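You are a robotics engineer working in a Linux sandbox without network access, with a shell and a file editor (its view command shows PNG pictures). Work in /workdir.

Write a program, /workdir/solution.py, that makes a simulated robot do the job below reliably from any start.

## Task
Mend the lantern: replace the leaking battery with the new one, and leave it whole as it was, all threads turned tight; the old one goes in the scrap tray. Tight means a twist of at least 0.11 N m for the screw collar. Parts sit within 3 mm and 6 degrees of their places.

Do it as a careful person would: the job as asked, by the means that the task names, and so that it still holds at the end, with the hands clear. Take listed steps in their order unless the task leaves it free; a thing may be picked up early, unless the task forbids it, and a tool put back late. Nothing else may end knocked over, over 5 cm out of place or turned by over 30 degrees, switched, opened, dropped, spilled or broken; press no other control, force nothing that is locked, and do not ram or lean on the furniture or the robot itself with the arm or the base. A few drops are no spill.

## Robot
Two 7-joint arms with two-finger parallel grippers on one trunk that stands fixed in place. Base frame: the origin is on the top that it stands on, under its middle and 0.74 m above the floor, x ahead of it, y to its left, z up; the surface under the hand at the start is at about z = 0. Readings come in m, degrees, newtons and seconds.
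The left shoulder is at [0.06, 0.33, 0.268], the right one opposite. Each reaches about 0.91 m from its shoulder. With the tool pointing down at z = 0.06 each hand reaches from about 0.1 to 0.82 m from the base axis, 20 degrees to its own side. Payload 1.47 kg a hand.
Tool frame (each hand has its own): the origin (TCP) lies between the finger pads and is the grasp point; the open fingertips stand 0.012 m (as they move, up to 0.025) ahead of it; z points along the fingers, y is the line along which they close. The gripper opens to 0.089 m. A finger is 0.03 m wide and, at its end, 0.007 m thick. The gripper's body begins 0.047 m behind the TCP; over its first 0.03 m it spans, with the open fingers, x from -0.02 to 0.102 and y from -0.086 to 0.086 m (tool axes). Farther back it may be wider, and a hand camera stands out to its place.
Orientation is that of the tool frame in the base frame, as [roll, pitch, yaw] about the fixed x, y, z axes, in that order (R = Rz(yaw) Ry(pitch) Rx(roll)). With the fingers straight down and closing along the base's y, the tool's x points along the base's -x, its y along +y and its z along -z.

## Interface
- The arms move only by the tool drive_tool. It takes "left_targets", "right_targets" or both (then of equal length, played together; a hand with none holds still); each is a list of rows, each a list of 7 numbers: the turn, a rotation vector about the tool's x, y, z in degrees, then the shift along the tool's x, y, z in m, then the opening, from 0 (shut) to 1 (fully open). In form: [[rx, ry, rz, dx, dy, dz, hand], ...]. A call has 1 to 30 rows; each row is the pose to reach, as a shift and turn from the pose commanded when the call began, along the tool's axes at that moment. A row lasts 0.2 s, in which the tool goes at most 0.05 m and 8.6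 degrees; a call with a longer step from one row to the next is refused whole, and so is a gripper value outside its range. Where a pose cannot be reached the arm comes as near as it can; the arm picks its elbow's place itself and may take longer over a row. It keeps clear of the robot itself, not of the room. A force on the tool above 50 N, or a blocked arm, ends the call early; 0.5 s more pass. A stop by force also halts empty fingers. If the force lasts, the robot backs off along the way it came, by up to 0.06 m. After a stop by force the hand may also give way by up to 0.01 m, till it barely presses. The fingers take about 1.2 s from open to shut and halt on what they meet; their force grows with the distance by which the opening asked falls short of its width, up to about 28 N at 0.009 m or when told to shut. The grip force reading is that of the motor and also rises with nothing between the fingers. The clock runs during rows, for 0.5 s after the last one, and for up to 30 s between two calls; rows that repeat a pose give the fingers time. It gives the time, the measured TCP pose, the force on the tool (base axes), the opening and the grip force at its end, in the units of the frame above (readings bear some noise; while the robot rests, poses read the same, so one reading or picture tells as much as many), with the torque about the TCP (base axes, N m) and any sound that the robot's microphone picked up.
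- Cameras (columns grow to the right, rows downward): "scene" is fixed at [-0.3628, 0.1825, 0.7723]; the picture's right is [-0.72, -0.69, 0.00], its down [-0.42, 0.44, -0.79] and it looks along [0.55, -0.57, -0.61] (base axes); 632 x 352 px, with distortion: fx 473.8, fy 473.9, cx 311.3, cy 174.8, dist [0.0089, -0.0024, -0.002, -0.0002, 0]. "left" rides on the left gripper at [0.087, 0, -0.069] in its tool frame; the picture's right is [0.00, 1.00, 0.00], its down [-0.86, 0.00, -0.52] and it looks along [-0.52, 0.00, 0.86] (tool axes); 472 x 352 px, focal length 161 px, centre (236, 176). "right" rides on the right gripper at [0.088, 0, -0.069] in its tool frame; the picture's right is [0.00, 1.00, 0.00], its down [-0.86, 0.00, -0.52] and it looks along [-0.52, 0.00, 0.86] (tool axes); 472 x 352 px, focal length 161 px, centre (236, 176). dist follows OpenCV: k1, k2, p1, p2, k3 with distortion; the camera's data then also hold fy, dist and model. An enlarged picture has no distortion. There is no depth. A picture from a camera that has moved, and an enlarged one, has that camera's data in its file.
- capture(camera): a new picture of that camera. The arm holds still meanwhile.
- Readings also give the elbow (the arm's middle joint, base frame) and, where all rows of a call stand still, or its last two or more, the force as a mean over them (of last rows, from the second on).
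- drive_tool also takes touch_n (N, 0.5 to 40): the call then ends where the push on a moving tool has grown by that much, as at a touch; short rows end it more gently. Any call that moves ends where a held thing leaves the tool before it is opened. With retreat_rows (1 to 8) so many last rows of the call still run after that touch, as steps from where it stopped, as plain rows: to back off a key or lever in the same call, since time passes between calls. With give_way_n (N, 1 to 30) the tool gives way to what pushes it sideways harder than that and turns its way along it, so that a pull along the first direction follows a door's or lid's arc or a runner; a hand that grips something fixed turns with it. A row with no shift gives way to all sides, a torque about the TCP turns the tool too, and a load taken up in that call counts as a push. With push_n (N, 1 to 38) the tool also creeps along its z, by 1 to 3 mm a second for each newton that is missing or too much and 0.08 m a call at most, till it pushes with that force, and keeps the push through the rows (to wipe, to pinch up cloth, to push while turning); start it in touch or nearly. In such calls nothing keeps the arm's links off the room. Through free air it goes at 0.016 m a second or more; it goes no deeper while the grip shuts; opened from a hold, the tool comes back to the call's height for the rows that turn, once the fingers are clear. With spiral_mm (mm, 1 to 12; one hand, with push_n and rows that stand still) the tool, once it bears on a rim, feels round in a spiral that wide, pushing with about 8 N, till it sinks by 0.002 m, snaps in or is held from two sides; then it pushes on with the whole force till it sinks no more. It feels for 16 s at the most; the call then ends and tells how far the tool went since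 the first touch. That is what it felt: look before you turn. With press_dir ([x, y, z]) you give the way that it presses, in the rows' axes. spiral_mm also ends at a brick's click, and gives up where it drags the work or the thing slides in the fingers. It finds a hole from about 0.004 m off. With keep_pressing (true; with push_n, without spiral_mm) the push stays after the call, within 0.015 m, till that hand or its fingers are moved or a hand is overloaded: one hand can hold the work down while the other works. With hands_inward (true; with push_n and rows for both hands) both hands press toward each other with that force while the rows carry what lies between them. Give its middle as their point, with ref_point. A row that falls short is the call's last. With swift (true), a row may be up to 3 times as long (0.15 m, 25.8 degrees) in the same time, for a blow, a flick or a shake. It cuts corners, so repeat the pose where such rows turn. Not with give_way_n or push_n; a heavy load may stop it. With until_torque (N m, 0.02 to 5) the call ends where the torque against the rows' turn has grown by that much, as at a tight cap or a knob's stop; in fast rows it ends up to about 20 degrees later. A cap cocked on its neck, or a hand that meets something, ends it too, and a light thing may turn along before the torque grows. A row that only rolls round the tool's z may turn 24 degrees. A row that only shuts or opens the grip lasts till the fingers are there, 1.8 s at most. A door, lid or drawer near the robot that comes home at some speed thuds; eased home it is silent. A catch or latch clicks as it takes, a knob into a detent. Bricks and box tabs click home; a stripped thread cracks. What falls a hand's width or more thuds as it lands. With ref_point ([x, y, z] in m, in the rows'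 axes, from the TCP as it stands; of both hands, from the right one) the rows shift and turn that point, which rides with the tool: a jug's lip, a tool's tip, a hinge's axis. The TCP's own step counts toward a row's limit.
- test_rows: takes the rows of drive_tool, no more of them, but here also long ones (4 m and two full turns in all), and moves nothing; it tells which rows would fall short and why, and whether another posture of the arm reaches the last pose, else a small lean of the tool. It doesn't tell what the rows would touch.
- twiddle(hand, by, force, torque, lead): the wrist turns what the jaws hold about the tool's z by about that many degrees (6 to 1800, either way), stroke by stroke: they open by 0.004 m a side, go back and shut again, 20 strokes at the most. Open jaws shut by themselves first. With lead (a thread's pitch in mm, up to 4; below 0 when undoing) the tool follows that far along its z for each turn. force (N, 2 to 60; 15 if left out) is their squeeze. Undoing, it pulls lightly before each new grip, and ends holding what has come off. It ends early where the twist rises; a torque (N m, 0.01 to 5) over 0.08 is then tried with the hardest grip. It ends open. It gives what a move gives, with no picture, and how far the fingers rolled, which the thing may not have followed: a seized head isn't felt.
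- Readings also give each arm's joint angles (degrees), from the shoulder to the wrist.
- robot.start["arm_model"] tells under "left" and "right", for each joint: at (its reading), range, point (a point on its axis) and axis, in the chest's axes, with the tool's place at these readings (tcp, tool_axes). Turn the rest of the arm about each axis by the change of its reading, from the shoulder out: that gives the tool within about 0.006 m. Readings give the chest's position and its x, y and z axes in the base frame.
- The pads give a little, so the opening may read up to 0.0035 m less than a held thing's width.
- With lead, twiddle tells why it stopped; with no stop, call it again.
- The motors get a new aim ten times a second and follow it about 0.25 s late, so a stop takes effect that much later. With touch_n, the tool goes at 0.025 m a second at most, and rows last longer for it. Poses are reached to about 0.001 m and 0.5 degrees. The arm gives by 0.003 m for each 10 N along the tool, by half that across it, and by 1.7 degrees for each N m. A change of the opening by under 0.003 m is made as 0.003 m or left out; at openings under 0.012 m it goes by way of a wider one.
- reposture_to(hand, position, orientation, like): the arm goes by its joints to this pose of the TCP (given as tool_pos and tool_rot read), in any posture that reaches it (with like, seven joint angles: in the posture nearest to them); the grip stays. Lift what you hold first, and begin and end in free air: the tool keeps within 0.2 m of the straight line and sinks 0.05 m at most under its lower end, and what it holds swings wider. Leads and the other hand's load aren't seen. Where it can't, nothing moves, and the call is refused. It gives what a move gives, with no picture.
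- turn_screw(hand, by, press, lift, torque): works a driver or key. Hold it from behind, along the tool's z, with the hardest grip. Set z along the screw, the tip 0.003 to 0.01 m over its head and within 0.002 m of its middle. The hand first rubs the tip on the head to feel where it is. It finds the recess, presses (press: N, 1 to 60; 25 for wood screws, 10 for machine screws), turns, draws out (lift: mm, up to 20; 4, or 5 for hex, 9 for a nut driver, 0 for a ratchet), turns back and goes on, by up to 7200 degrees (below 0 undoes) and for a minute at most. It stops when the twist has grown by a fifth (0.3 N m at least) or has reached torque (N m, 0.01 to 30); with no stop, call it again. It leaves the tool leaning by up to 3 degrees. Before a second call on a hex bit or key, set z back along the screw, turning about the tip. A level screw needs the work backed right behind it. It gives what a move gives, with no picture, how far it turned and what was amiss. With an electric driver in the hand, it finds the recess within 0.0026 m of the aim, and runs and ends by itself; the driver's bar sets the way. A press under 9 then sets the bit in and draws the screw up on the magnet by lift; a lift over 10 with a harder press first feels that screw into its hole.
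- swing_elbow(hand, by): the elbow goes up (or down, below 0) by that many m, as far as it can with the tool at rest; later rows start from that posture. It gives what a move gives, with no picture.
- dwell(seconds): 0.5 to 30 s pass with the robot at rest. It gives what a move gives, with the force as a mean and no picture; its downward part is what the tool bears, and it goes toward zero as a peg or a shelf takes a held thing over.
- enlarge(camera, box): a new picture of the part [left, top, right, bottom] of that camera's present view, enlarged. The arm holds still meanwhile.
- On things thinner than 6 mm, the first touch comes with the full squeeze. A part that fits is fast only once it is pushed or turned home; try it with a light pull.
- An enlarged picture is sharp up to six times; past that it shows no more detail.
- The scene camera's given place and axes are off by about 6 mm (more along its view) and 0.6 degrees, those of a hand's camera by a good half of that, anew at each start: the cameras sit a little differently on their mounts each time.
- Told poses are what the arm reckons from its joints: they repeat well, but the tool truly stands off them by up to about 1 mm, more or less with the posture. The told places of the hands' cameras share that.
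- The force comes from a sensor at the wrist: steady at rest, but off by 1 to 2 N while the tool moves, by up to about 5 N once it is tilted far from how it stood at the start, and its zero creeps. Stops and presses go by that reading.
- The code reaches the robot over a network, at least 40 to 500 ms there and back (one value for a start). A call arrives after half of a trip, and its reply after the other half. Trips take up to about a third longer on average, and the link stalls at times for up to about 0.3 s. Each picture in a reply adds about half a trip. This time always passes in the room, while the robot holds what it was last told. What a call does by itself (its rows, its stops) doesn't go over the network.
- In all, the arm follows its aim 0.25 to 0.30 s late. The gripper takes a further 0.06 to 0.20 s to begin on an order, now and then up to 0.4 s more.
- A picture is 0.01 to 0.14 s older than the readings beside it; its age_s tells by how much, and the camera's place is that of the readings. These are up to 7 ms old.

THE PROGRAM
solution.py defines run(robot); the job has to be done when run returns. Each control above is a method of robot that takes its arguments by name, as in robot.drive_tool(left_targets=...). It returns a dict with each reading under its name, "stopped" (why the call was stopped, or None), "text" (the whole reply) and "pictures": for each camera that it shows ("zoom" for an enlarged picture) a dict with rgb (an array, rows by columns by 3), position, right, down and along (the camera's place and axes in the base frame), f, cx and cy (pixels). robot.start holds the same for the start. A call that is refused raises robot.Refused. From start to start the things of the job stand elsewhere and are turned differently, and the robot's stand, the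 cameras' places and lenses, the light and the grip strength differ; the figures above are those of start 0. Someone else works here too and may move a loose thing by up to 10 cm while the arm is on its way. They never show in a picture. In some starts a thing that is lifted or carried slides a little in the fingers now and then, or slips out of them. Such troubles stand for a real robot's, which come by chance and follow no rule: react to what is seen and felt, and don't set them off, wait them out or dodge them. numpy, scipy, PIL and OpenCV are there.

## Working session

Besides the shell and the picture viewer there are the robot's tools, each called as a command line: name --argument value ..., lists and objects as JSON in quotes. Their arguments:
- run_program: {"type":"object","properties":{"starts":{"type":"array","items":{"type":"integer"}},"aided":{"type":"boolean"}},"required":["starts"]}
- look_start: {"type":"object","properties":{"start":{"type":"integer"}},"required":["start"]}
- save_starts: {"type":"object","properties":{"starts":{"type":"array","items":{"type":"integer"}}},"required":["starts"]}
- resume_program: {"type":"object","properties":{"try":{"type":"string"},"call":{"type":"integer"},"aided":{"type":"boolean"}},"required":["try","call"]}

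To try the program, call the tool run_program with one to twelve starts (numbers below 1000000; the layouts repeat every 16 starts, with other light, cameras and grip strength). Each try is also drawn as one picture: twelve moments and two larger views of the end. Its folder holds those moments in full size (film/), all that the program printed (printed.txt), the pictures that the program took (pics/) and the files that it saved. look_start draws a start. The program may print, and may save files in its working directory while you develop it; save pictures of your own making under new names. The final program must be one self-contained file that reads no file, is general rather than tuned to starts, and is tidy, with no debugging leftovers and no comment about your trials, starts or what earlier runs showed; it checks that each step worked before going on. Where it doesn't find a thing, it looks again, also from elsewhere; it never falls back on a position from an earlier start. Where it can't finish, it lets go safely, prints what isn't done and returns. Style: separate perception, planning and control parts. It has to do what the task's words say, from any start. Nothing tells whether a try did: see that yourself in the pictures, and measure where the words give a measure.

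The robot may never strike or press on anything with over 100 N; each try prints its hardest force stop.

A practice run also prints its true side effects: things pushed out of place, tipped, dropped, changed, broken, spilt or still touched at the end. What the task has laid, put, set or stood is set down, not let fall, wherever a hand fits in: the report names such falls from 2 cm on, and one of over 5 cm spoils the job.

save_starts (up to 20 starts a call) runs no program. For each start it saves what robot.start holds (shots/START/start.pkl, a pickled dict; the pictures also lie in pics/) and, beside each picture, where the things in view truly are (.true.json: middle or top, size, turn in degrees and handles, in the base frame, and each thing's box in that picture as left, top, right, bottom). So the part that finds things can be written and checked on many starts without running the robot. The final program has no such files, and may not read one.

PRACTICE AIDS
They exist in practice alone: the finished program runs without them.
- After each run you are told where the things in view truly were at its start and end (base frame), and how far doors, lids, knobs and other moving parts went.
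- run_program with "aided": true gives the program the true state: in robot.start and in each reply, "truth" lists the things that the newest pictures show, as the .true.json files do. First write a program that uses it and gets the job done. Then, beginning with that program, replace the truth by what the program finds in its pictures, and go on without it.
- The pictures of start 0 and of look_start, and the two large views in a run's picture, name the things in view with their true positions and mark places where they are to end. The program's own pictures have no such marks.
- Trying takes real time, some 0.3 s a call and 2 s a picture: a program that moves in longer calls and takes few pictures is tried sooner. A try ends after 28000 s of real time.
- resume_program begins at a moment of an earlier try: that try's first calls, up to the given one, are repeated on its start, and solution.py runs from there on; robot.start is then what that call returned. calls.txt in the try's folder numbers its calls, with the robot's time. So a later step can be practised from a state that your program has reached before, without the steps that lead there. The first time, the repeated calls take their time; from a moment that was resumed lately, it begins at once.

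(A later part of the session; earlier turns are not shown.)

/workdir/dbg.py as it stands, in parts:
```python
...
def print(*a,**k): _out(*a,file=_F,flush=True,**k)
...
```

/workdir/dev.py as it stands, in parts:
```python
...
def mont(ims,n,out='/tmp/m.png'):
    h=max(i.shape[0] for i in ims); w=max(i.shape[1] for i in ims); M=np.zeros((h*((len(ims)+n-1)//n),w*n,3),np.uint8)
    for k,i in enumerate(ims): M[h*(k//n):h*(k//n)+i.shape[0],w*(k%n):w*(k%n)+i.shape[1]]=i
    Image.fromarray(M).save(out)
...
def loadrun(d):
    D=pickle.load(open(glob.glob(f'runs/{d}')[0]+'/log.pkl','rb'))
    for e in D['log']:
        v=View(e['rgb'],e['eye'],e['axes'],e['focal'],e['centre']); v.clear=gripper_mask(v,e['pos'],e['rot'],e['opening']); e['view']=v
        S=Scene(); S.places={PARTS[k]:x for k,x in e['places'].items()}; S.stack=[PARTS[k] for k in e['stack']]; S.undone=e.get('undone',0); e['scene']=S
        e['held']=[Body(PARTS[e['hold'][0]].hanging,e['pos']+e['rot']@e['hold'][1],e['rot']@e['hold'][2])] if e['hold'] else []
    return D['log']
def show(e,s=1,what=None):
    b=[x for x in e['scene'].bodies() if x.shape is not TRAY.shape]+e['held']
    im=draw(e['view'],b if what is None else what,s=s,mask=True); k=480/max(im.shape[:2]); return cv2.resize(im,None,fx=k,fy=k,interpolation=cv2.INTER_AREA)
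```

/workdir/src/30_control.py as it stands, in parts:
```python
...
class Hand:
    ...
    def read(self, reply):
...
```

```bash
cd /workdir && sed -n 1,330p src/40_job.py
```

```text
# ---------------------------------------------------------------------------
# The job
# ---------------------------------------------------------------------------

STATIONS = [(-25, 0, 10), (0, 0, 10), (25, 0, 10), (50, 0, 10), (75, 0, 10), (100, 0, 10), (75, -50, -25)]
MOST_SETBACKS = 14


def must(done, doing):
    if not done:
        raise Setback(f"the hand was stopped while {doing}")


@dataclass
class Hold:
    """A part in the fingers: its pose in the tool frame, and the tilt at which it was taken."""

    part: Part
    pos: np.ndarray
    rot: np.ndarray
    tilt: float

    def body(self, hand):
        return Body(self.part.hanging, hand.pos + hand.rot @ self.pos, hand.rot @ self.rot)

    def tool_pose(self, place, heading):
        """The tool's pose that stands the part upright at a place."""
        rot = tool_axes(heading, np.degrees(np.arctan2(self.rot[0, 2], -self.rot[2, 2])))
        return place - rot @ self.pos, rot


class Job:
    """The work of one arm on the lantern."""

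    def __init__(self, robot, side):
        self.hand = Hand(robot, side)
        self.camera = Camera(robot, self.hand)
        self.arm = Arm(robot.start, side)
        self.planner = Planner(self.arm, Arm(robot.start, "left" if side == "right" else "right"))
        self.scene = Scene()
        self.grid = table_grid(self.arm.foot + [0.1, 0.0, 0.0], 0.42)
        self.tint = self.bare = self.hold = None

    # Getting about

    def rise(self):
        """From the start, go up and to the first station."""
        self.hand.move(np.array([*self.hand.pos[:2], 0.36]))
        pos, rot = self.planner.station(0.0)
        self.hand.reposture(pos, rot, self.arm.posture(pos[None], rot[None])[0][0])

    def travel(self, goal):
        """Take the empty hand to a posture; False if no way there is open."""
        for attempt in range(3):
            routes = self.planner.routes(self.hand.joints, goal, self.hand.opening, self.scene.bodies())
            if len(routes) <= attempt:
                break
            pos, rot, _, _ = self.arm.forward(np.array(routes[attempt]))
            if all(self.hand.reposture(*stop) for stop in zip(pos, rot, routes[attempt])):
                return True
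        return False

    def withdraw(self, azimuth=0.0):
        pos, rot = self.planner.station(azimuth)
        return self.travel(self.arm.posture(pos[None], rot[None])[0][0])

    def shift(self, pos):
        """Go straight to a place without turning the hand; False if that way is not open."""
        hand = self.hand
        poses = line(hand.aim_pos, hand.aim_rot, pos, hand.aim_rot, 0.02)
        _, strain = self.planner.trace(hand.joints[None], poses[-1::-2][::-1], hand.opening,
                                       apart(self.scene.bodies(), hand.pos))
        return np.isfinite(strain[0]) and hand.drive(poses)

    # Finding things

    def survey(self, in_depth=False):
        """Views of the whole work place; in depth, they come in pairs."""
        must(self.withdraw(STATIONS[0][0]), "going up")
        views = []
        for station in STATIONS:
            pos, rot = self.planner.station(*station)
            for aside in (-0.022, 0.022) if in_depth else (0.0,):
                must(self.hand.move(pos - self.arm.outward * aside * rot[:, 1], rot), "looking round")
                views.append(self.camera.wide())
        return views

    def explore(self):
        """Find the lantern, the new battery and the tray, and what stands in the way."""
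        views = self.survey(in_depth=True)
        self.tint = table_tint(views, self.grid[np.linalg.norm(self.grid - self.arm.foot, axis=-1) < 0.3][::7])
        tall = tall_points(zip(views[::2], views[1::2]))
        self.scene = Scene()
        for part in (BASE, NEW, TRAY):
            for place in likely_places(views, self.tint, part, self.grid)[:1]:
                self.scene.places[part] = place
                tall = tall[np.linalg.norm((tall - place)[:, :2], axis=1) > part.shape.radius + 0.03]
        self.planner.note_tall(tall)
        if BASE not in self.scene.places:
            raise Setback(f"the lantern is not in sight of the {self.hand.side} arm")
        self.bare = bare_table(views, self.tint, self.grid, self.scene.places[BASE])
        self.scene.missing = [NEW] + [TRAY] * (TRAY not in self.scene.places)

    def calibrate(self):
        """Learn how the camera sits on the hand, from views of the lantern from several sides."""
        lantern = self.scene.group(BASE)
        views = [self.camera.close(lantern, 0.025)
                 for joints in self.planner.outlooks(lantern[0].pos, 0.15, self.scene.bodies()) if self.travel(joints)]
        if len(views) < 2:
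            raise Setback("the lantern cannot be looked at")
        shift = np.median([search(view, lantern, [], np.eye(3)[:2], 0.02) for view in views], axis=0)
        lantern, found, error = fit(views, self.scene.group(BASE, lantern[0].pos + shift), np.eye(6)[:2], camera=True)
        if found < ENOUGH_EDGES + 0.17:
            raise Setback("the views of the lantern do not agree")
        self.camera.mount = self.camera.mount.adjusted(error)
        self.scene.places[BASE] = lantern[0].pos

    def prepare(self):
        """Look the work place over; False if this arm does not make out the lantern."""
        try:
            self.explore()
            self.calibrate()
            return True
        except Setback as setback:
            print(f"{setback}; looking again")
            self.withdraw()
            return False

    def held_bodies(self):
        return [self.hold.body(self.hand)] if self.hold else []

    def confirm(self, part, place):
        """Look closely whether a loose part or the base stands near a place, and note where."""
        group = self.scene.group(part, place)
        group = fit_standing(self.camera.close(group), group, self.scene.bodies(but=part) + self.held_bodies())
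        if group:
            self.scene.places[part] = group[0].pos
        return bool(group)

    def candidates(self, part, views, grid):
        """Places where the views hint at a thing, and where no other one is known to stand."""
        others = [body.pos for body in self.scene.bodies(but=part) if body.shape is not TRAY.shape]
        places = likely_places(views, self.tint, part, grid)
        return [place for place in places
                if part is TRAY or all(np.linalg.norm((place - other)[:2]) > 0.028 for other in others)]

    def spot(self, part):
        """Look for a thing from where the hand is; True if it is seen."""
        last = self.scene.places[part]
        if part is not TRAY and self.confirm(part, last):
            return True
        for place in self.candidates(part, [without(self.camera.wide(), self.held_bodies())], table_grid(last, 0.14)):
            if part is TRAY:
                self.scene.places[TRAY] = place
                return True
            in_tray = np.linalg.norm(place - self.scene.places.get(TRAY, UP)) < 0.05
            if self.confirm(part, place + in_tray * TRAY_FLOOR * UP):
                return True
        return False

    def glance_about(self, part):
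        """Look for a thing from a few places nearby, with the held part kept upright."""
        middle, heading = np.array([*self.hand.pos[:2], 0.27]), self.hand.heading
        places = [middle] + [middle + 0.07 * level(heading + aside) for aside in (0, 70, -70)]
        return any(self.shift(place) and self.spot(part) for place in places)

    def look_for(self, part):
        """Look for a thing from several sides of where it was, and then over the whole work place."""
        def guesses():
            if part in self.scene.places:
                yield self.scene.places[part]
            for _ in range(2):
                yield from self.candidates(part, self.survey(), self.grid)

        for place in guesses():
            self.scene.places[part] = place
            top = max(body.pos[2] + body.shape.top for body in self.scene.group(part))
            for joints in self.planner.outlooks(place * [1, 1, 0], max(top, 0.11), self.scene.bodies()):
                if self.travel(joints) and self.spot(part):
                    return
        raise Trouble(f"the {part.name} cannot be found")

    def find(self, part):
        if not (self.hold and self.glance_about(part)):
            if self.hold:
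                self.bring(self.hold.part, None)
            self.look_for(part)
        self.scene.missing.remove(part)

    def still_there(self, part, tolerance=0.012):
        """Look at a part that the hand has come to; it is a setback if it is gone or has moved."""
        before = self.scene.place(part)
        if not self.spot(self.scene.whole(part)):
            self.scene.miss(part)
            raise Setback(f"the {part.name} is not where it was")
        if np.linalg.norm(self.scene.place(part) - before) > tolerance:
            raise Setback(f"the {part.name} has moved")
        return self.scene.place(part)

    # The collar

    def reach_collar(self):
        """Bring the open fingers round the collar."""
        hand, place = self.hand, self.scene.places[BASE]
        hand.grip(FULL_OPENING)
        for sweep in self.planner.sweeps(place, self.scene.bodies())[:12]:
            turns = np.linspace(-1, 1, 7) * sweep.half
            way = [collar_pose(place, sweep.middle + turn, sweep.tilt) for turn in (0, *turns[2::-1], *turns[1:])]
            if self.travel(sweep.joints) and hand.can_follow(way):
                break
        else:
            raise Setback("the collar cannot be reached")
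        if np.linalg.norm(self.still_there(BASE) - place) < 0.0025:
            self.scene.places[BASE] = place  # as seen from above, which tells it better
        pose = collar_pose(self.scene.places[BASE], sweep.middle, sweep.tilt)
        if not (hand.move(pose[0] - 0.075 * pose[1][:, 2], pose[1]) and hand.move(*pose, touch_n=6)):
            self.leave_collar(sweep)
            raise Setback("something is in the way of the collar")
        hand.trim(*pose)
        return sweep

    def leave_collar(self, sweep):
        hand, place = self.hand, self.scene.places[BASE]
        hand.grip(FULL_OPENING)
        if abs(wrapped(hand.heading - sweep.middle)) > 2:
            hand.drive(self.swing(sweep, hand.heading, sweep.middle))
        hand.move(*collar_pose(place, sweep.middle, sweep.tilt, Sweep.BACK), step=0.025)

    def swing(self, sweep, first, last, pitch=0.0, push=0.0, step=8.4):
        """Poses round the collar from one heading to another, following the thread's pitch."""
        turn = wrapped(last - first)
        return [collar_pose(self.scene.places[BASE] + (pitch * share * turn / 360 - push) * UP,
                            first + share * turn, sweep.tilt) for share in eased(abs(turn) / step)]

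    def stroke(self, sweep, turn, push=0.001):
        """Take a new grip on the collar and turn it; pushed down, the base holds fast on the table."""
        hand, first, last, firm = self.hand, sweep.middle - turn / 2, sweep.middle + turn / 2, push > 0.001
        back = self.swing(sweep, hand.heading, first)
        poses = [(hand.aim_pos, hand.aim_rot, COLLAR_WIDTH + 0.012), *back, back[-1], (*back[-1], 0.0)]
        poses += self.swing(sweep, first, first, push=push) * (4 if firm else 1)
        poses += self.swing(sweep, first, last, THREAD_PITCH, push, 3.0 if firm else 5.5)
        self.scene.collar = "turning"
        must(hand.drive(poses), "turning the collar")
        if not hand.holds(COLLAR_WIDTH):
            self.scene.miss(BASE)
            raise Setback("the collar is not in the fingers")
        self.scene.undone += turn

    def collar_is_free(self):
        """Lift the collar a little: while its thread holds, the whole lantern comes along."""
        hand, pos = self.hand, self.hand.aim_pos
        hand.move(pos + 0.005 * UP, step=0.005)
        lifted = hand.load()
        hand.move(pos + 0.0005 * UP, step=0.005)
        hand.grip(COLLAR_WIDTH + 0.012)
        return lifted - hand.load() < 3.0

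    def collar_twist(self):
        """The twist with which the last stroke ended, against the open hand in the same posture."""
        hand, place = self.hand, self.scene.places[BASE]
        gripped = hand.twist(place)
        hand.grip(COLLAR_WIDTH + 0.012)
        opened = hand.twist(place)
        hand.rest()
        return gripped - (opened + hand.twist(place)) / 2

    def undo_collar(self):
        scene, sweep = self.scene, self.reach_collar()
        try:
            self.stroke(sweep, 30.0, push=0.003)
            while scene.undone < THREAD_TURN + 10 or not self.collar_is_free():
                if scene.undone > 2.5 * THREAD_TURN:
                    raise Trouble("the collar does not come undone")
                self.stroke(sweep, 2 * sweep.half, push=0.003 if scene.undone > 1.3 * THREAD_TURN else 0.001)
            scene.collar, scene.undone = "free", THREAD_TURN
        finally:
            self.leave_collar(sweep)

    def tighten_collar(self):
        """Turn the collar on, in shorter strokes toward the end, till the twist is well over what is asked."""
        scene, sweep, twists = self.scene, self.reach_collar(), [0.0] * 3
        try:
            while twists[-1] < 3.2 * TIGHT_TWIST and min(twists[-3:]) < 1.3 * TIGHT_TWIST:
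                if scene.undone < -1.2 * THREAD_TURN:
                    scene.misfit, scene.undone = True, THREAD_TURN
                    raise Setback("the collar's thread does not take")
                if twists[-1] > TIGHT_TWIST:
                    self.stroke(sweep, -7.0, push=0.002)
                elif scene.undone - 2 * sweep.half < 0.12 * THREAD_TURN:
                    self.stroke(sweep, -20.0, push=0.002)
                else:
                    self.stroke(sweep, -2 * sweep.half)
                twists.append(self.collar_twist())
            if scene.undone > 0.35 * THREAD_TURN:
                scene.misfit = True
                raise Setback("the collar binds before it is down")
            scene.collar, scene.undone = "tight", 0.0
        finally:
            self.leave_collar(sweep)

    # Moving parts

    def destinations(self, part, goal):
        if goal:
            return [self.scene.places[goal] + (part.seat if goal is BASE else TRAY_FLOOR) * UP]
        return self.planner.parking_spots(self.grid, self.bare, self.scene.places[BASE], self.scene.bodies())

    def come_over(self, part, goal):
        """Bring the hand above a part, so that it can take it to the goal; gives the plan and the place there."""
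        hand, place, bodies = self.hand, self.scene.place(part), self.scene.bodies_without(part)
        turn = -self.scene.spins[part] if goal is BASE and part in self.scene.spins else None
        hand.grip(approach_opening(part))
        for target in self.destinations(part, goal):
            tried = set()
            for plan in self.planner.transfers(part, place, target, bodies, turn):
                if (plan.tilt, plan.first_bearing) in tried or len(tried) > 7:
                    continue
                tried.add((plan.tilt, plan.first_bearing))
                way = self.planner.arc(place, target, plan.first_bearing, plan.last_bearing, np.linspace(0, 1, 5))
                way = [(place, way[0][1])] + [(spot + plan.height * UP, to) for spot, to in way] + [(target, way[-1][1])]
                if self.travel(plan.joints) and hand.can_follow([grip_pose(part, *stop, plan.tilt) for stop in way]):
                    return plan, target
        raise Setback(f"there is no way to move the {part.name}")

    def take(self, part, plan):
        hand, scene, heading = self.hand, self.scene, self.hand.heading
        pos, rot = grip_pose(part, self.still_there(part), heading, plan.tilt)
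        must(hand.move(pos + 0.8 * plan.hover * UP, rot) and hand.move(pos, rot, touch_n=5), f"coming to the {part.name}")
        place = self.still_there(part, 0.006)
```

```bash
cd /workdir && sed -n 331,800p src/40_job.py; cat dbg.py; cat dev.py
```

```text
        hand.trim(*grip_pose(part, place, heading, plan.tilt))
        spin = Rotation.from_euler("z", scene.spins.get(part, 0.0), degrees=True).as_matrix()
        hold = Hold(part, (place - hand.pos) @ hand.rot, hand.rot.T @ spin, plan.tilt)
        pos, before = hand.aim_pos, hand.load()
        hand.grip(0.0)
        if not hand.holds(part.width):
            scene.miss(part)
            raise Setback(f"the {part.name} is not in the fingers")
        hand.move(pos + 0.008 * UP, step=0.008)
        if hand.load() - before > 3.5:
            hand.move(pos, step=0.008)
            scene.collar = "turning" if part is TOP else scene.collar
            raise Setback(f"the {part.name} does not come off")
        self.hold, scene.misfit = hold, False
        scene.remove(part)

    def feel_hold(self):
        if not self.hand.holds(self.hold.part.width):
            raise Setback(f"the {self.hold.part.name} has slipped out")

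    def check_hold(self):
        """See that the part is still in the fingers, and how it sits there."""
        self.feel_hold()
        hand, hold = self.hand, self.hold
        believed = hold.body(hand)
        seen = fit_held(self.camera.close([believed]), believed, hand.pos, hand.rot)
        if seen is not None:
            hold.pos, hold.rot = (seen.pos - hand.pos) @ hand.rot, hand.rot.T @ seen.rot

    def carry(self, target, straighten):
        """Take the held part to above a place; with `straighten`, turned as it was in the lantern."""
        hand, hold, planner = self.hand, self.hold, self.planner
        self.feel_hold()
        body = hold.body(hand)
        held = wrapped(hand.heading - planner.azimuth(body.pos)), hold.tilt, hand.joints
        turn = -heading_of(body.rot[:, 0]) if straighten else None
        for plan in planner.transfers(hold.part, body.pos, target, self.scene.bodies(), turn, held)[:6]:
            sweep = abs(wrapped(planner.azimuth(target) - planner.azimuth(body.pos)))
            steps = max(np.linalg.norm((target - body.pos)[:2]) / 0.025,
                        (sweep + abs(plan.last_bearing - plan.first_bearing)) / 7.0)
            way = planner.arc(body.pos, target, plan.first_bearing, plan.last_bearing, [0.0, *eased(steps)])
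            poses = [hold.tool_pose(place + plan.height * UP, heading) for place, heading in way]
            if hand.can_follow(poses[:-1:3] + poses[-1:]):
                done = hand.drive(line(hand.aim_pos, hand.aim_rot, *poses[0], 0.02) + poses[1:])
                self.feel_hold()
                must(done, f"carrying the {hold.part.name}")
                return True
        return False

    def lower(self, place, heading):
        """Lower the held part until it rests; False if that is not at the place's height."""
        hand, hold = self.hand, self.hold
        if hand.move(*hold.tool_pose(place + 0.003 * UP, heading), touch_n=8):
            hand.move(*hold.tool_pose(place - 0.005 * UP, heading), step=0.001, touch_n=3)
        self.feel_hold()
        if abs(hold.body(hand).pos[2] - place[2]) > 0.003:
            self.check_hold()
        return abs(hold.body(hand).pos[2] - place[2]) < 0.003

    def release(self):
        hand, part = self.hand, self.hold.part
        if part not in (OLD, NEW):
            self.scene.spins[part] = heading_of(self.hold.body(hand).rot[:, 0])
        hand.grip(approach_opening(part))
        self.hold = None
        must(hand.move(hand.aim_pos + (part.shape.top - part.lowest + 0.035) * UP, step=0.02), "drawing back")

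    def set_down(self, place):
        hand, hold, heading = self.hand, self.hold, self.hand.heading
        self.check_hold()
        above = hold.tool_pose(place + (0.012 - hold.part.hanging.bottom) * UP, heading)
        if not (hand.move(*above, touch_n=4) and self.lower(place, heading)):
            self.bare[np.linalg.norm(self.grid - place, axis=-1) < 0.06] = 0.0
            raise Setback(f"the {hold.part.name} finds no footing")
        self.scene.places[hold.part] = np.array([*hold.body(hand).pos[:2], place[2]])
        self.release()

    def fit_in(self):
        """Put the held part into the lantern, which it hangs above."""
        hand, hold, heading = self.hand, self.hold, self.hand.heading
        part = hold.part
        for aside in np.vstack([np.zeros((2, 3)), 0.0015 * level(np.array([0.0, 120.0, 240.0]))]):
            above = hold.tool_pose(self.scene.places[BASE] + (part.entry + 0.012) * UP, heading)
            must(hand.move(*above, touch_n=5), f"bringing the {part.name} to the lantern")
            self.check_hold()
            base = self.still_there(BASE) + aside
            hand.trim(*hold.tool_pose(base + (part.entry + 0.005) * UP, heading))
            if self.lower(base + part.seat * UP, heading):
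                self.scene.stack.append(part)
                return self.release()
        raise Setback(f"the {part.name} does not go in")

    def bring(self, part, goal):
        """Move a part into the BASE, into the TRAY, or else to a free place on the table."""
        targets = self.destinations(part, goal)
        if not self.hold:
            plan, target = self.come_over(part, goal)
            self.take(part, plan)
            targets = [target] if goal else [target] + targets
        straighten = goal is BASE and part in self.scene.spins
        target = next((target for target in targets if self.carry(target, straighten)), None)
        if target is None and not goal:
            raise Trouble(f"there is no place for the {part.name}")
        if target is None:
            self.bring(part, None)
            raise Setback(f"the {part.name} needs another grip")
        if goal:
            self.check_hold()
            target = self.still_there(goal, 0.02) + target[2] * UP
        if goal is BASE:
            self.fit_in()
        else:
            self.set_down(target)
        self.still_there(part)

    # The whole

    def inspect(self):
        """Look once more at the lantern and at the leaking battery."""
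        self.look_for(BASE)
        put = self.scene.places[OLD]
        self.look_for(OLD)
        if np.linalg.norm(self.scene.places[OLD] - put) > 0.005:
            self.look_for(TRAY)
        self.scene.inspected = not self.scene.not_done()

    def step(self):
        """Do what the state of things calls for next."""
        scene = self.scene
        part = self.hold.part if self.hold else None if scene.missing else scene.next_part()
        if scene.missing:
            self.find(scene.missing[0])
        elif part is TOP and part in scene.stack and scene.collar != "free":
            self.undo_collar()
        elif part:
            self.bring(part, scene.goal(part))
        elif scene.collar != "tight":
            self.tighten_collar()
        else:
            self.inspect()

    def get_clear(self):
        """After a setback, free the fingers of whatever they do not rightly hold, and go up."""
        hand = self.hand
        if self.hold and not hand.holds(self.hold.part.width):
            self.scene.places[self.hold.part] = self.hold.body(hand).pos * [1, 1, 0]
            self.scene.miss(self.hold.part)
            self.hold = None
        if not self.hold and hand.aim_opening == 0.0:
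            hand.grip(min(FULL_OPENING, hand.opening + 0.024))
        if hand.rot[2, 2] < -0.6:
            hand.move(hand.aim_pos + max(0.0, (0.24 if self.hold else 0.19) - hand.pos[2]) * UP, step=0.02)

    def mend(self):
        setbacks = 0
        while not self.scene.inspected:
            try:
                self.step()
            except Setback as setback:
                setbacks += 1
                if setbacks > MOST_SETBACKS:
                    raise Trouble(str(setback)) from setback
                print(f"{setback}; trying again")
                self.get_clear()

    def finish(self):
        """Set down what is still held, and take the hand away."""
        for _ in range(3):
            self.get_clear()
            with suppress(Setback, Trouble):
                if self.hold:
                    self.bring(self.hold.part, None)
        if self.hold:
            self.hand.move(self.hand.aim_pos * [1, 1, 0], touch_n=3)
            with suppress(Setback):
                self.release()
        self.withdraw()


def run(robot):
    first = likely_side(robot.start)
    jobs = [Job(robot, side) for side in sorted(("left", "right"), key=lambda side: side != first)]
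    for job in reversed(jobs):
        job.rise()
    job = next((job for job in jobs * 2 if job.prepare()), None)
    if job is None:
        print("Not done: the lantern was not found, so nothing was touched.")
        return
    try:
        job.mend()
    except Trouble as trouble:
        print(f"Given up: {trouble}.")
    job.finish()
    left = job.scene.not_done()
    print("Not done: " + "; ".join(left) + "." if left else "The lantern is mended.")


import pickle, traceback, time
np.set_printoptions(precision=4,suppress=True,linewidth=220)
_LOG=[]; _T={}; _J=[]; _out=print; _F=open('dbg.txt','w'); _N=[0]; _SEEN={}; _EV=[]
def print(*a,**k): _out(*a,file=_F,flush=True,**k)
_WATCH=('lantern base','scrap tray','new battery','leaking battery','lamp unit','lantern hood')
_NAMES={'lantern':'lantern base','scrap tray':'scrap tray','leaking battery':'leaking battery','new battery':'new battery','lamp unit':'lamp unit','top':'lantern hood'}
_HALF={'lantern':0.026,'scrap tray':0.015,'leaking battery':0.0305,'new battery':0.0305,'lamp unit':0.0295,'top':0.071}
class _Spy:
    def __init__(s,r): s._r=r; s.t=0
    def __getattr__(s,k):
        f=getattr(s._r,k)
        if k in('start','Refused'): return f
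        def g(**kw):
            try: r=f(**kw)
            except s._r.Refused as e: print('   REFUSED',k,str(e)[:160]); raise
            s.t=r.get('time_s',s.t); t=r.get('truth'); t=t['things'] if isinstance(t,dict) else t
            for x in t or []:
                if 'centre' in x: _T[x['name']]=x
            _N[0]+=1
            held=[_NAMES[j.hold.part.name] for j in _J if j.hold]
            for n in _WATCH:
                if n in _T:
                    c=np.array(_T[n]['centre'])
                    if n in _SEEN and n not in held and np.linalg.norm(c-_SEEN[n])>0.006: print('   MOVED call',_N[0],'t=%.0f'%s.t,n,_SEEN[n],'->',c,'tilt',_T[n]['tilt']); _EV.append('moved '+n)
                    _SEEN[n]=c
            if r.get('stopped'): print('   stop t=%.0f'%s.t,k,str(r['stopped'])[:110])
            ex=[l for l in r['text'].split('\n') if any(w in l for w in('sound','heard','thud','crack','click','out of reach','fall short'))]
            if ex: print('   text t=%.0f'%s.t,k,str(ex)[:200])
            return r
        return g
def _true(part):
    x=_T.get(_NAMES[part.name]); return None if x is None else np.array(x['centre'])-_HALF[part.name]*UP
def _mm(v): return (np.array(v)*1000).round(1)
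def _wrap(cls,name,after=None,before=None):
    f=getattr(cls,name)
    def g(self,*a,**k):
        if before: before(self,*a)
        r=f(self,*a,**k)
        if after: after(self,r,*a)
        return r
    setattr(cls,name,g)
def _snap(c,v,*a):
    j=[j for j in _J if j.camera is c][0]
    _LOG.append(dict(t=c.robot.t,rgb=v.rgb,eye=v.eye,axes=v.axes,focal=v.focal,centre=v.centre,pos=c.hand.pos,rot=c.hand.rot,opening=c.hand.opening,joints=c.hand.joints,truth=dict(_T),
        places={p.name:x for p,x in j.scene.places.items()},stack=[p.name for p in j.scene.stack],undone=j.scene.undone,hold=j.hold and (j.hold.part.name,j.hold.pos,j.hold.rot)))
_wrap(Camera,'wide',_snap); _wrap(Camera,'close',_snap); _wrap(Job,'__init__',lambda s,r,*a:_J.append(s))
_fit=fit; _last=[0]; _best=[0]
def fit(*a,**k):
    r=_fit(*a,**k); _last[0]=r[1]; _best[0]=max(_best[0],r[1])
    if k.get('camera'): print('   calib',round(r[1],2),_mm(r[2]))
    return r
def _conf(s,r,part,place):
    t=_true(part); print('   see#%d %s %s %.2f'%(len(_LOG)-1,part.name,r,_last[0]),'moved',_mm(s.scene.places[part]-place)[:2],'err',None if t is None else _mm(s.scene.places[part]-t)[:2])
_wrap(Job,'confirm',_conf)
_prev=[None]
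def _held(s,r,*a):
    b=s.hold.body(s.hand); t=_true(s.hold.part)
    print('   held#%d %.2f'%(len(_LOG)-1,_best[0]),'change',_mm(b.pos-_prev[0].pos),'lean %.1f'%np.degrees(np.arccos(min(1,b.rot[2,2]))),'err',None if t is None else (_mm(b.pos+b.rot[:,2]*_HALF[s.hold.part.name]-t-_HALF[s.hold.part.name]*UP),_T[_NAMES[s.hold.part.name]]['tilt']))
_wrap(Job,'check_hold',_held,lambda s,*a:(_prev.__setitem__(0,s.hold.body(s.hand)),_best.__setitem__(0,0)))
for _n in ('prepare','find','bring','undo_collar','tighten_collar','inspect','finish'):
    _wrap(Job,_n,before=lambda s,*a,_n=_n:print('== call %d t=%.0f'%(_N[0],s.hand.robot.t),_n,[p and p.name for p in a]))

_wrap(Job,'come_over',lambda s,r,*a:print('   plan tilt %d bearings %d %d height %.3f to'%(r[0].tilt,r[0].first_bearing,r[0].last_bearing,r[0].height),r[1].round(3),s.hand.joints.round()))
_wrap(Job,'reach_collar',lambda s,r:print('   sweep',r.tilt,r.middle,r.half,s.hand.joints.round()))
_wrap(Job,'leave_collar',before=lambda s,*a:print('   leave',s.scene.undone,s.hand.joints.round()))
_wrap(Job,'lower',lambda s,r,place,h:print('   lower',r,_mm(s.hold.body(s.hand).pos-place),s.hand.force))
_wrap(Job,'collar_twist',lambda s,r:print('   twist %.2f'%r,s.scene.undone,_T.get('lantern base',{}).get('yaw')) if s.scene.undone<70 or abs(r)>0.08 else None)
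_wrap(Job,'stroke',lambda s,r,*a,**k:print('[%s %s F%.0f]'%(_T.get('lantern base',{}).get('yaw'),_mm(_true(BASE)-s.scene.places[BASE])[:2].round().astype(int) if _T else '',s.hand.force[2]),end=''))
_wrap(Job,'collar_is_free',lambda s,r:print('   free',r,s.scene.undone))
_wrap(Job,'explore',lambda s,r:print('   found',[(p.name,x.round(3)[:2]) for p,x in s.scene.places.items()]))
_run=run
def run(robot):
    try: _run(_Spy(robot))
    except Exception: print(traceback.format_exc()); _out(traceback.format_exc().strip().split('\n')[-1])
    _F.flush(); _out([e for e in _EV if e!='clear'],_N,[l for l in open('dbg.txt').read().split('\n') if 'again' in l or 'Given' in l or 'Not done' in l or 'mended' in l])
    for k in ('lantern base','screw collar','lantern globe','lantern hood','lamp unit','seal ring','reflector','new battery','leaking battery'):
        if k in _T: print(k,_T[k]['centre'],_T[k]['yaw'],_T[k]['tilt'],end='; ')
    pickle.dump(dict(log=_LOG,tall=[j.planner.tall.data for j in _J],bare=[j.bare for j in _J]),open('log.pkl','wb'))
import pickle,glob,sys,os,time
for f in sorted(glob.glob('/workdir/src/*.py')): exec(compile(open(f).read(),f,'exec'))
from PIL import Image
np.set_printoptions(precision=4,suppress=True,linewidth=200)
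def mkview(p,pos,rot,opening):
    v=View(p['rgb'],np.array(p['position']),np.stack([p['right'],p['down'],p['along']],1),p['f'],np.array([p['cx'],p['cy']])-0.5)
    v.clear=gripper_mask(v,np.array(pos),rot,opening); return v
def draw(v,bodies,others=(),s=2,mask=False):
    im=cv2.resize(v.rgb,None,fx=s,fy=s,interpolation=cv2.INTER_CUBIC)
    if bodies:
        P,N=visible_edges(v,bodies,list(others))
        for u in (v.project(P)+0.5)*s-0.5: cv2.circle(im,tuple(np.round(u*16).astype(int)),14,(0,255,255),-1,cv2.LINE_AA,4)
    if mask:
        m=cv2.resize(v.clear,None,fx=s,fy=s,interpolation=cv2.INTER_NEAREST); cs,_=cv2.findContours(m,cv2.RETR_LIST,cv2.CHAIN_APPROX_NONE); cv2.drawContours(im,cs,-1,(255,0,255),1)
    return im
def mont(ims,n,out='/tmp/m.png'):
    h=max(i.shape[0] for i in ims); w=max(i.shape[1] for i in ims); M=np.zeros((h*((len(ims)+n-1)//n),w*n,3),np.uint8)
    for k,i in enumerate(ims): M[h*(k//n):h*(k//n)+i.shape[0],w*(k%n):w*(k%n)+i.shape[1]]=i
    Image.fromarray(M).save(out)
def load13(s):
    D=pickle.load(open(glob.glob(f'runs/01[34]_start{s}/log.pkl')[0],'rb'))
    for e in D['log']: e['view']=mkview(e['pic'],e['pos'],e['rot'],e['opening'])
    D['survey']=[e['view'] for e in D['log'] if e['tag']=='survey']; D['lantern']=[e['view'] for e in D['log'] if e['tag']=='lantern']
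    D['truth']={}
    for e in D['log']: D['truth'].update(e['truth'])
    D['foot']=np.array([0.06,0.33 if D['side']=='left' else -0.33,0]); return D
STARTS=[16,18,20,21,25,27,29,30]
PARTS={p.name:p for p in (BASE,TRAY,OLD,NEW,LAMP,TOP)}
def loadrun(d):
    D=pickle.load(open(glob.glob(f'runs/{d}')[0]+'/log.pkl','rb'))
    for e in D['log']:
        v=View(e['rgb'],e['eye'],e['axes'],e['focal'],e['centre']); v.clear=gripper_mask(v,e['pos'],e['rot'],e['opening']); e['view']=v
        S=Scene(); S.places={PARTS[k]:x for k,x in e['places'].items()}; S.stack=[PARTS[k] for k in e['stack']]; S.undone=e.get('undone',0); e['scene']=S
        e['held']=[Body(PARTS[e['hold'][0]].hanging,e['pos']+e['rot']@e['hold'][1],e['rot']@e['hold'][2])] if e['hold'] else []
    return D['log']
def show(e,s=1,what=None):
    b=[x for x in e['scene'].bodies() if x.shape is not TRAY.shape]+e['held']
    im=draw(e['view'],b if what is None else what,s=s,mask=True); k=480/max(im.shape[:2]); return cv2.resize(im,None,fx=k,fy=k,interpolation=cv2.INTER_AREA)
```

```bash
cd /workdir && tail -n 45 runs/019_start56/dbg.txt | cut -c1-260; ls runs/019_start56 | head -20; cat > /tmp/a.py <<'E'
exec(open('/workdir/dev.py').read())
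L=loadrun('019_start56')
print(len(L))
for i in range(30,len(L)): print(i,L[i]['t'],L[i]['rgb'].shape,round(L[i]['focal']),L[i]['pos'].round(3))
print(L[-1]['truth']['new battery'])
mont([show(L[i]) for i in range(33,45)],4)
E
python /tmp/a.py
```

```text
   held#25 0.99 change [-0.2  0.  -0.5] lean 0.1 err (array([-0.6, -0.5, -0.6]), 0)
   stop t=320 drive_tool stopped in row 1 (left hand): the force on the tool changed by as much as was asked; the commanded pose now li
   held#26 0.95 change [ 0.1 -0.1 -6.3] lean 0.2 err (array([-0.7,  0.5, -1.1]), 0)
   lower True [ 0.1  0.4 -0.6] [-0.4  0.6  0. ]
   see#27 lamp unit True 0.94 moved [ 0.7 -0.2] err [-0.1  0.3]
== call 147 t=326 bring ['leaking battery', 'scrap tray']
   plan tilt -24 bearings 0 0 height 0.071 to [0.158 0.451 0.004] [  7. -31.   1. 161.   0.  74.  -0.]
   see#28 lantern True 0.89 moved [ 0.4 -0. ] err [ 0.1 -0.4]
   see#29 lantern True 0.87 moved [-0.1  0.1] err [ 0.  -0.4]
   MOVED call 159 t=342 leaking battery [0.235 0.305 0.039] -> [0.235 0.304 0.047] tilt 0
   held#30 0.96 change [-0.1 -0.5 -0.4] lean 0.4 err (array([-0.4,  0. ,  0.1]), 0)
   held#32 0.96 change [0. 0. 0.] lean 0.4 err (array([-0.3,  0.1,  0.1]), 0)
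   stop t=359 drive_tool stopped in row 6 (left hand): the force on the tool changed by as much as was asked; the commanded pose now li
   lower True [0.7 0.4 0.1] [-0.4  0.7 -0.3]
   see#33 leaking battery True 0.96 moved [-0.3 -0.1] err [-0.2 -0. ]
== call 175 t=364 bring ['new battery', 'lantern']
   plan tilt -24 bearings -45 0 height 0.071 to [0.235 0.305 0.008] [-11. -16.  -0. 151. -14.  66. -25.]
   see#34 new battery True 0.93 moved [-0.3 -0. ] err [-0.2 -0.5]
   see#35 new battery True 0.91 moved [-0.4  0.3] err [-0.6 -0.2]
   MOVED call 187 t=380 new battery [0.296 0.43  0.031] -> [0.296 0.43  0.039] tilt 0
   stop t=384 drive_tool stopped in row 13 (left hand): the held thing left the tool; the commanded pose is now the measured one
the new battery has slipped out; trying again
== call 192 t=388 find ['new battery']
   see#36 new battery False 0.16 moved [0. 0.] err [ 43.1 -28.2]
   see#38 new battery False 0.39 moved [ 37.5 -34.5] err [ 43.1 -28.2]
   see#39 new battery False 0.21 moved [0. 0.] err [ 43.1 -28.2]
   see#41 new battery False 0.26 moved [ 46. -30.] err [ 43.1 -28.2]
   see#42 new battery False 0.17 moved [0. 0.] err [ 43.1 -28.2]
   see#44 new battery False 0.29 moved [ 46. -34.] err [ 43.1 -28.2]
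   see#52 new battery False 0.29 moved [0. 0.] err [-1.1  6.3]
   see#54 new battery False 0.34 moved [-2.7  2.7] err [-1.1  6.3]
   see#55 new battery False 0.23 moved [0. 0.] err [-1.1  6.3]
   see#57 new battery False 0.23 moved [ 4. -2.] err [-1.1  6.3]
   see#58 new battery False 0.25 moved [0. 0.] err [-1.1  6.3]
   see#60 new battery False 0.26 moved [  8. -10.] err [-1.1  6.3]
   see#68 new battery False 0.35 moved [0. 0.] err [0.8 7.1]
   see#70 new battery False 0.30 moved [1.3 2.7] err [0.8 7.1]
   see#71 new battery False 0.21 moved [0. 0.] err [0.8 7.1]
   see#73 new battery False 0.21 moved [ 4. -0.] err [0.8 7.1]
   see#74 new battery False 0.33 moved [0. 0.] err [0.8 7.1]
   see#76 new battery False 0.27 moved [10.7 -6.7] err [0.8 7.1]
Given up: the new battery cannot be found.
== call 299 t=517 finish []
Not done: the new battery is not in the lantern; the lamp unit is not in the lantern; the top is not in the lantern; the collar is not tight.
lantern base [0.235, 0.305, 0.026] 67.0 0; screw collar [0.34, 0.202, 0.014] 75.0 0; lantern globe [0.34, 0.202, 0.031] 51.0 0; lantern hood [0.34, 0.202, 0.071] 51.0 0; lamp unit [0.349, 0.358, 0.03] 81.0 0; seal ring [0.349, 0.359, 0.007] 81.0 0; reflector [
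calls.txt
dbg.txt
film
film.png
log.pkl
pics
printed.txt
solution.py
77
30 349.1 (352, 472, 3) 584 [0.16  0.452 0.145]
31 350.9 (352, 472, 3) 161 [0.16  0.452 0.145]
32 352.6 (352, 472, 3) 584 [0.16  0.452 0.145]
33 363.6 (352, 472, 3) 683 [0.166 0.456 0.127]
34 369.7 (352, 472, 3) 683 [0.298 0.429 0.122]
35 374.9 (352, 472, 3) 584 [0.298 0.43  0.074]
36 390.7 (352, 472, 3) 872 [0.27  0.347 0.16 ]
37 392.6 (352, 472, 3) 161 [0.27  0.347 0.16 ]
38 394.3 (352, 472, 3) 994 [0.27  0.347 0.16 ]
39 398.6 (352, 472, 3) 872 [0.269 0.347 0.16 ]
40 400.3 (352, 472, 3) 161 [0.269 0.347 0.16 ]
41 402.1 (352, 472, 3) 1030 [0.269 0.347 0.16 ]
42 407.2 (352, 472, 3) 872 [0.27  0.346 0.16 ]
43 409.1 (352, 472, 3) 161 [0.27  0.346 0.16 ]
44 410.8 (352, 472, 3) 846 [0.27  0.346 0.16 ]
45 415.9 (352, 472, 3) 161 [0.387 0.178 0.34 ]
46 419.4 (352, 472, 3) 161 [0.42 0.33 0.34]
47 422.9 (352, 472, 3) 161 [0.386 0.482 0.34 ]
48 426.5 (352, 472, 3) 161 [0.292 0.606 0.34 ]
49 430.7 (352, 472, 3) 161 [0.154 0.678 0.34 ]
50 434.4 (352, 472, 3) 161 [-0.001  0.684  0.34 ]
51 440.1 (352, 472, 3) 161 [0.153 0.678 0.34 ]
52 444.4 (352, 472, 3) 756 [0.225 0.382 0.16 ]
53 446.2 (352, 472, 3) 161 [0.225 0.382 0.16 ]
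54 448.0 (352, 472, 3) 746 [0.225 0.382 0.16 ]
55 452.1 (352, 472, 3) 756 [0.225 0.382 0.16 ]
56 453.9 (352, 472, 3) 161 [0.225 0.382 0.16 ]
57 455.6 (352, 472, 3) 776 [0.225 0.382 0.16 ]
58 460.2 (352, 472, 3) 756 [0.225 0.381 0.16 ]
59 462.0 (352, 472, 3) 161 [0.225 0.381 0.16 ]
60 463.7 (352, 472, 3) 727 [0.225 0.381 0.16 ]
61 469.2 (352, 472, 3) 161 [0.387 0.178 0.34 ]
62 473.5 (352, 472, 3) 161 [0.421 0.33  0.34 ]
63 477.1 (352, 472, 3) 161 [0.387 0.482 0.34 ]
64 480.6 (352, 472, 3) 161 [0.292 0.605 0.34 ]
65 484.1 (352, 472, 3) 161 [0.154 0.677 0.34 ]
66 488.4 (352, 472, 3) 161 [-0.002  0.685  0.34 ]
67 493.4 (352, 472, 3) 161 [0.154 0.678 0.34 ]
68 497.7 (352, 472, 3) 900 [0.228 0.382 0.16 ]
69 499.5 (352, 472, 3) 161 [0.228 0.382 0.16 ]
70 501.2 (352, 472, 3) 900 [0.228 0.382 0.16 ]
71 505.1 (352, 472, 3) 756 [0.228 0.382 0.16 ]
72 506.8 (352, 472, 3) 161 [0.228 0.382 0.16 ]
73 508.5 (352, 472, 3) 776 [0.228 0.382 0.16 ]
74 513.7 (352, 472, 3) 746 [0.227 0.382 0.16 ]
75 515.5 (352, 472, 3) 161 [0.227 0.382 0.16 ]
76 517.2 (352, 472, 3) 736 [0.227 0.382 0.16 ]
{'name': 'new battery', 'centre': [0.226, 0.375, 0.016], 'size': [0.033, 0.033, 0.061], 'yaw': -94.0, 'tilt': 90, 'foot_top_z': [-0.006, 0.039]}
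```

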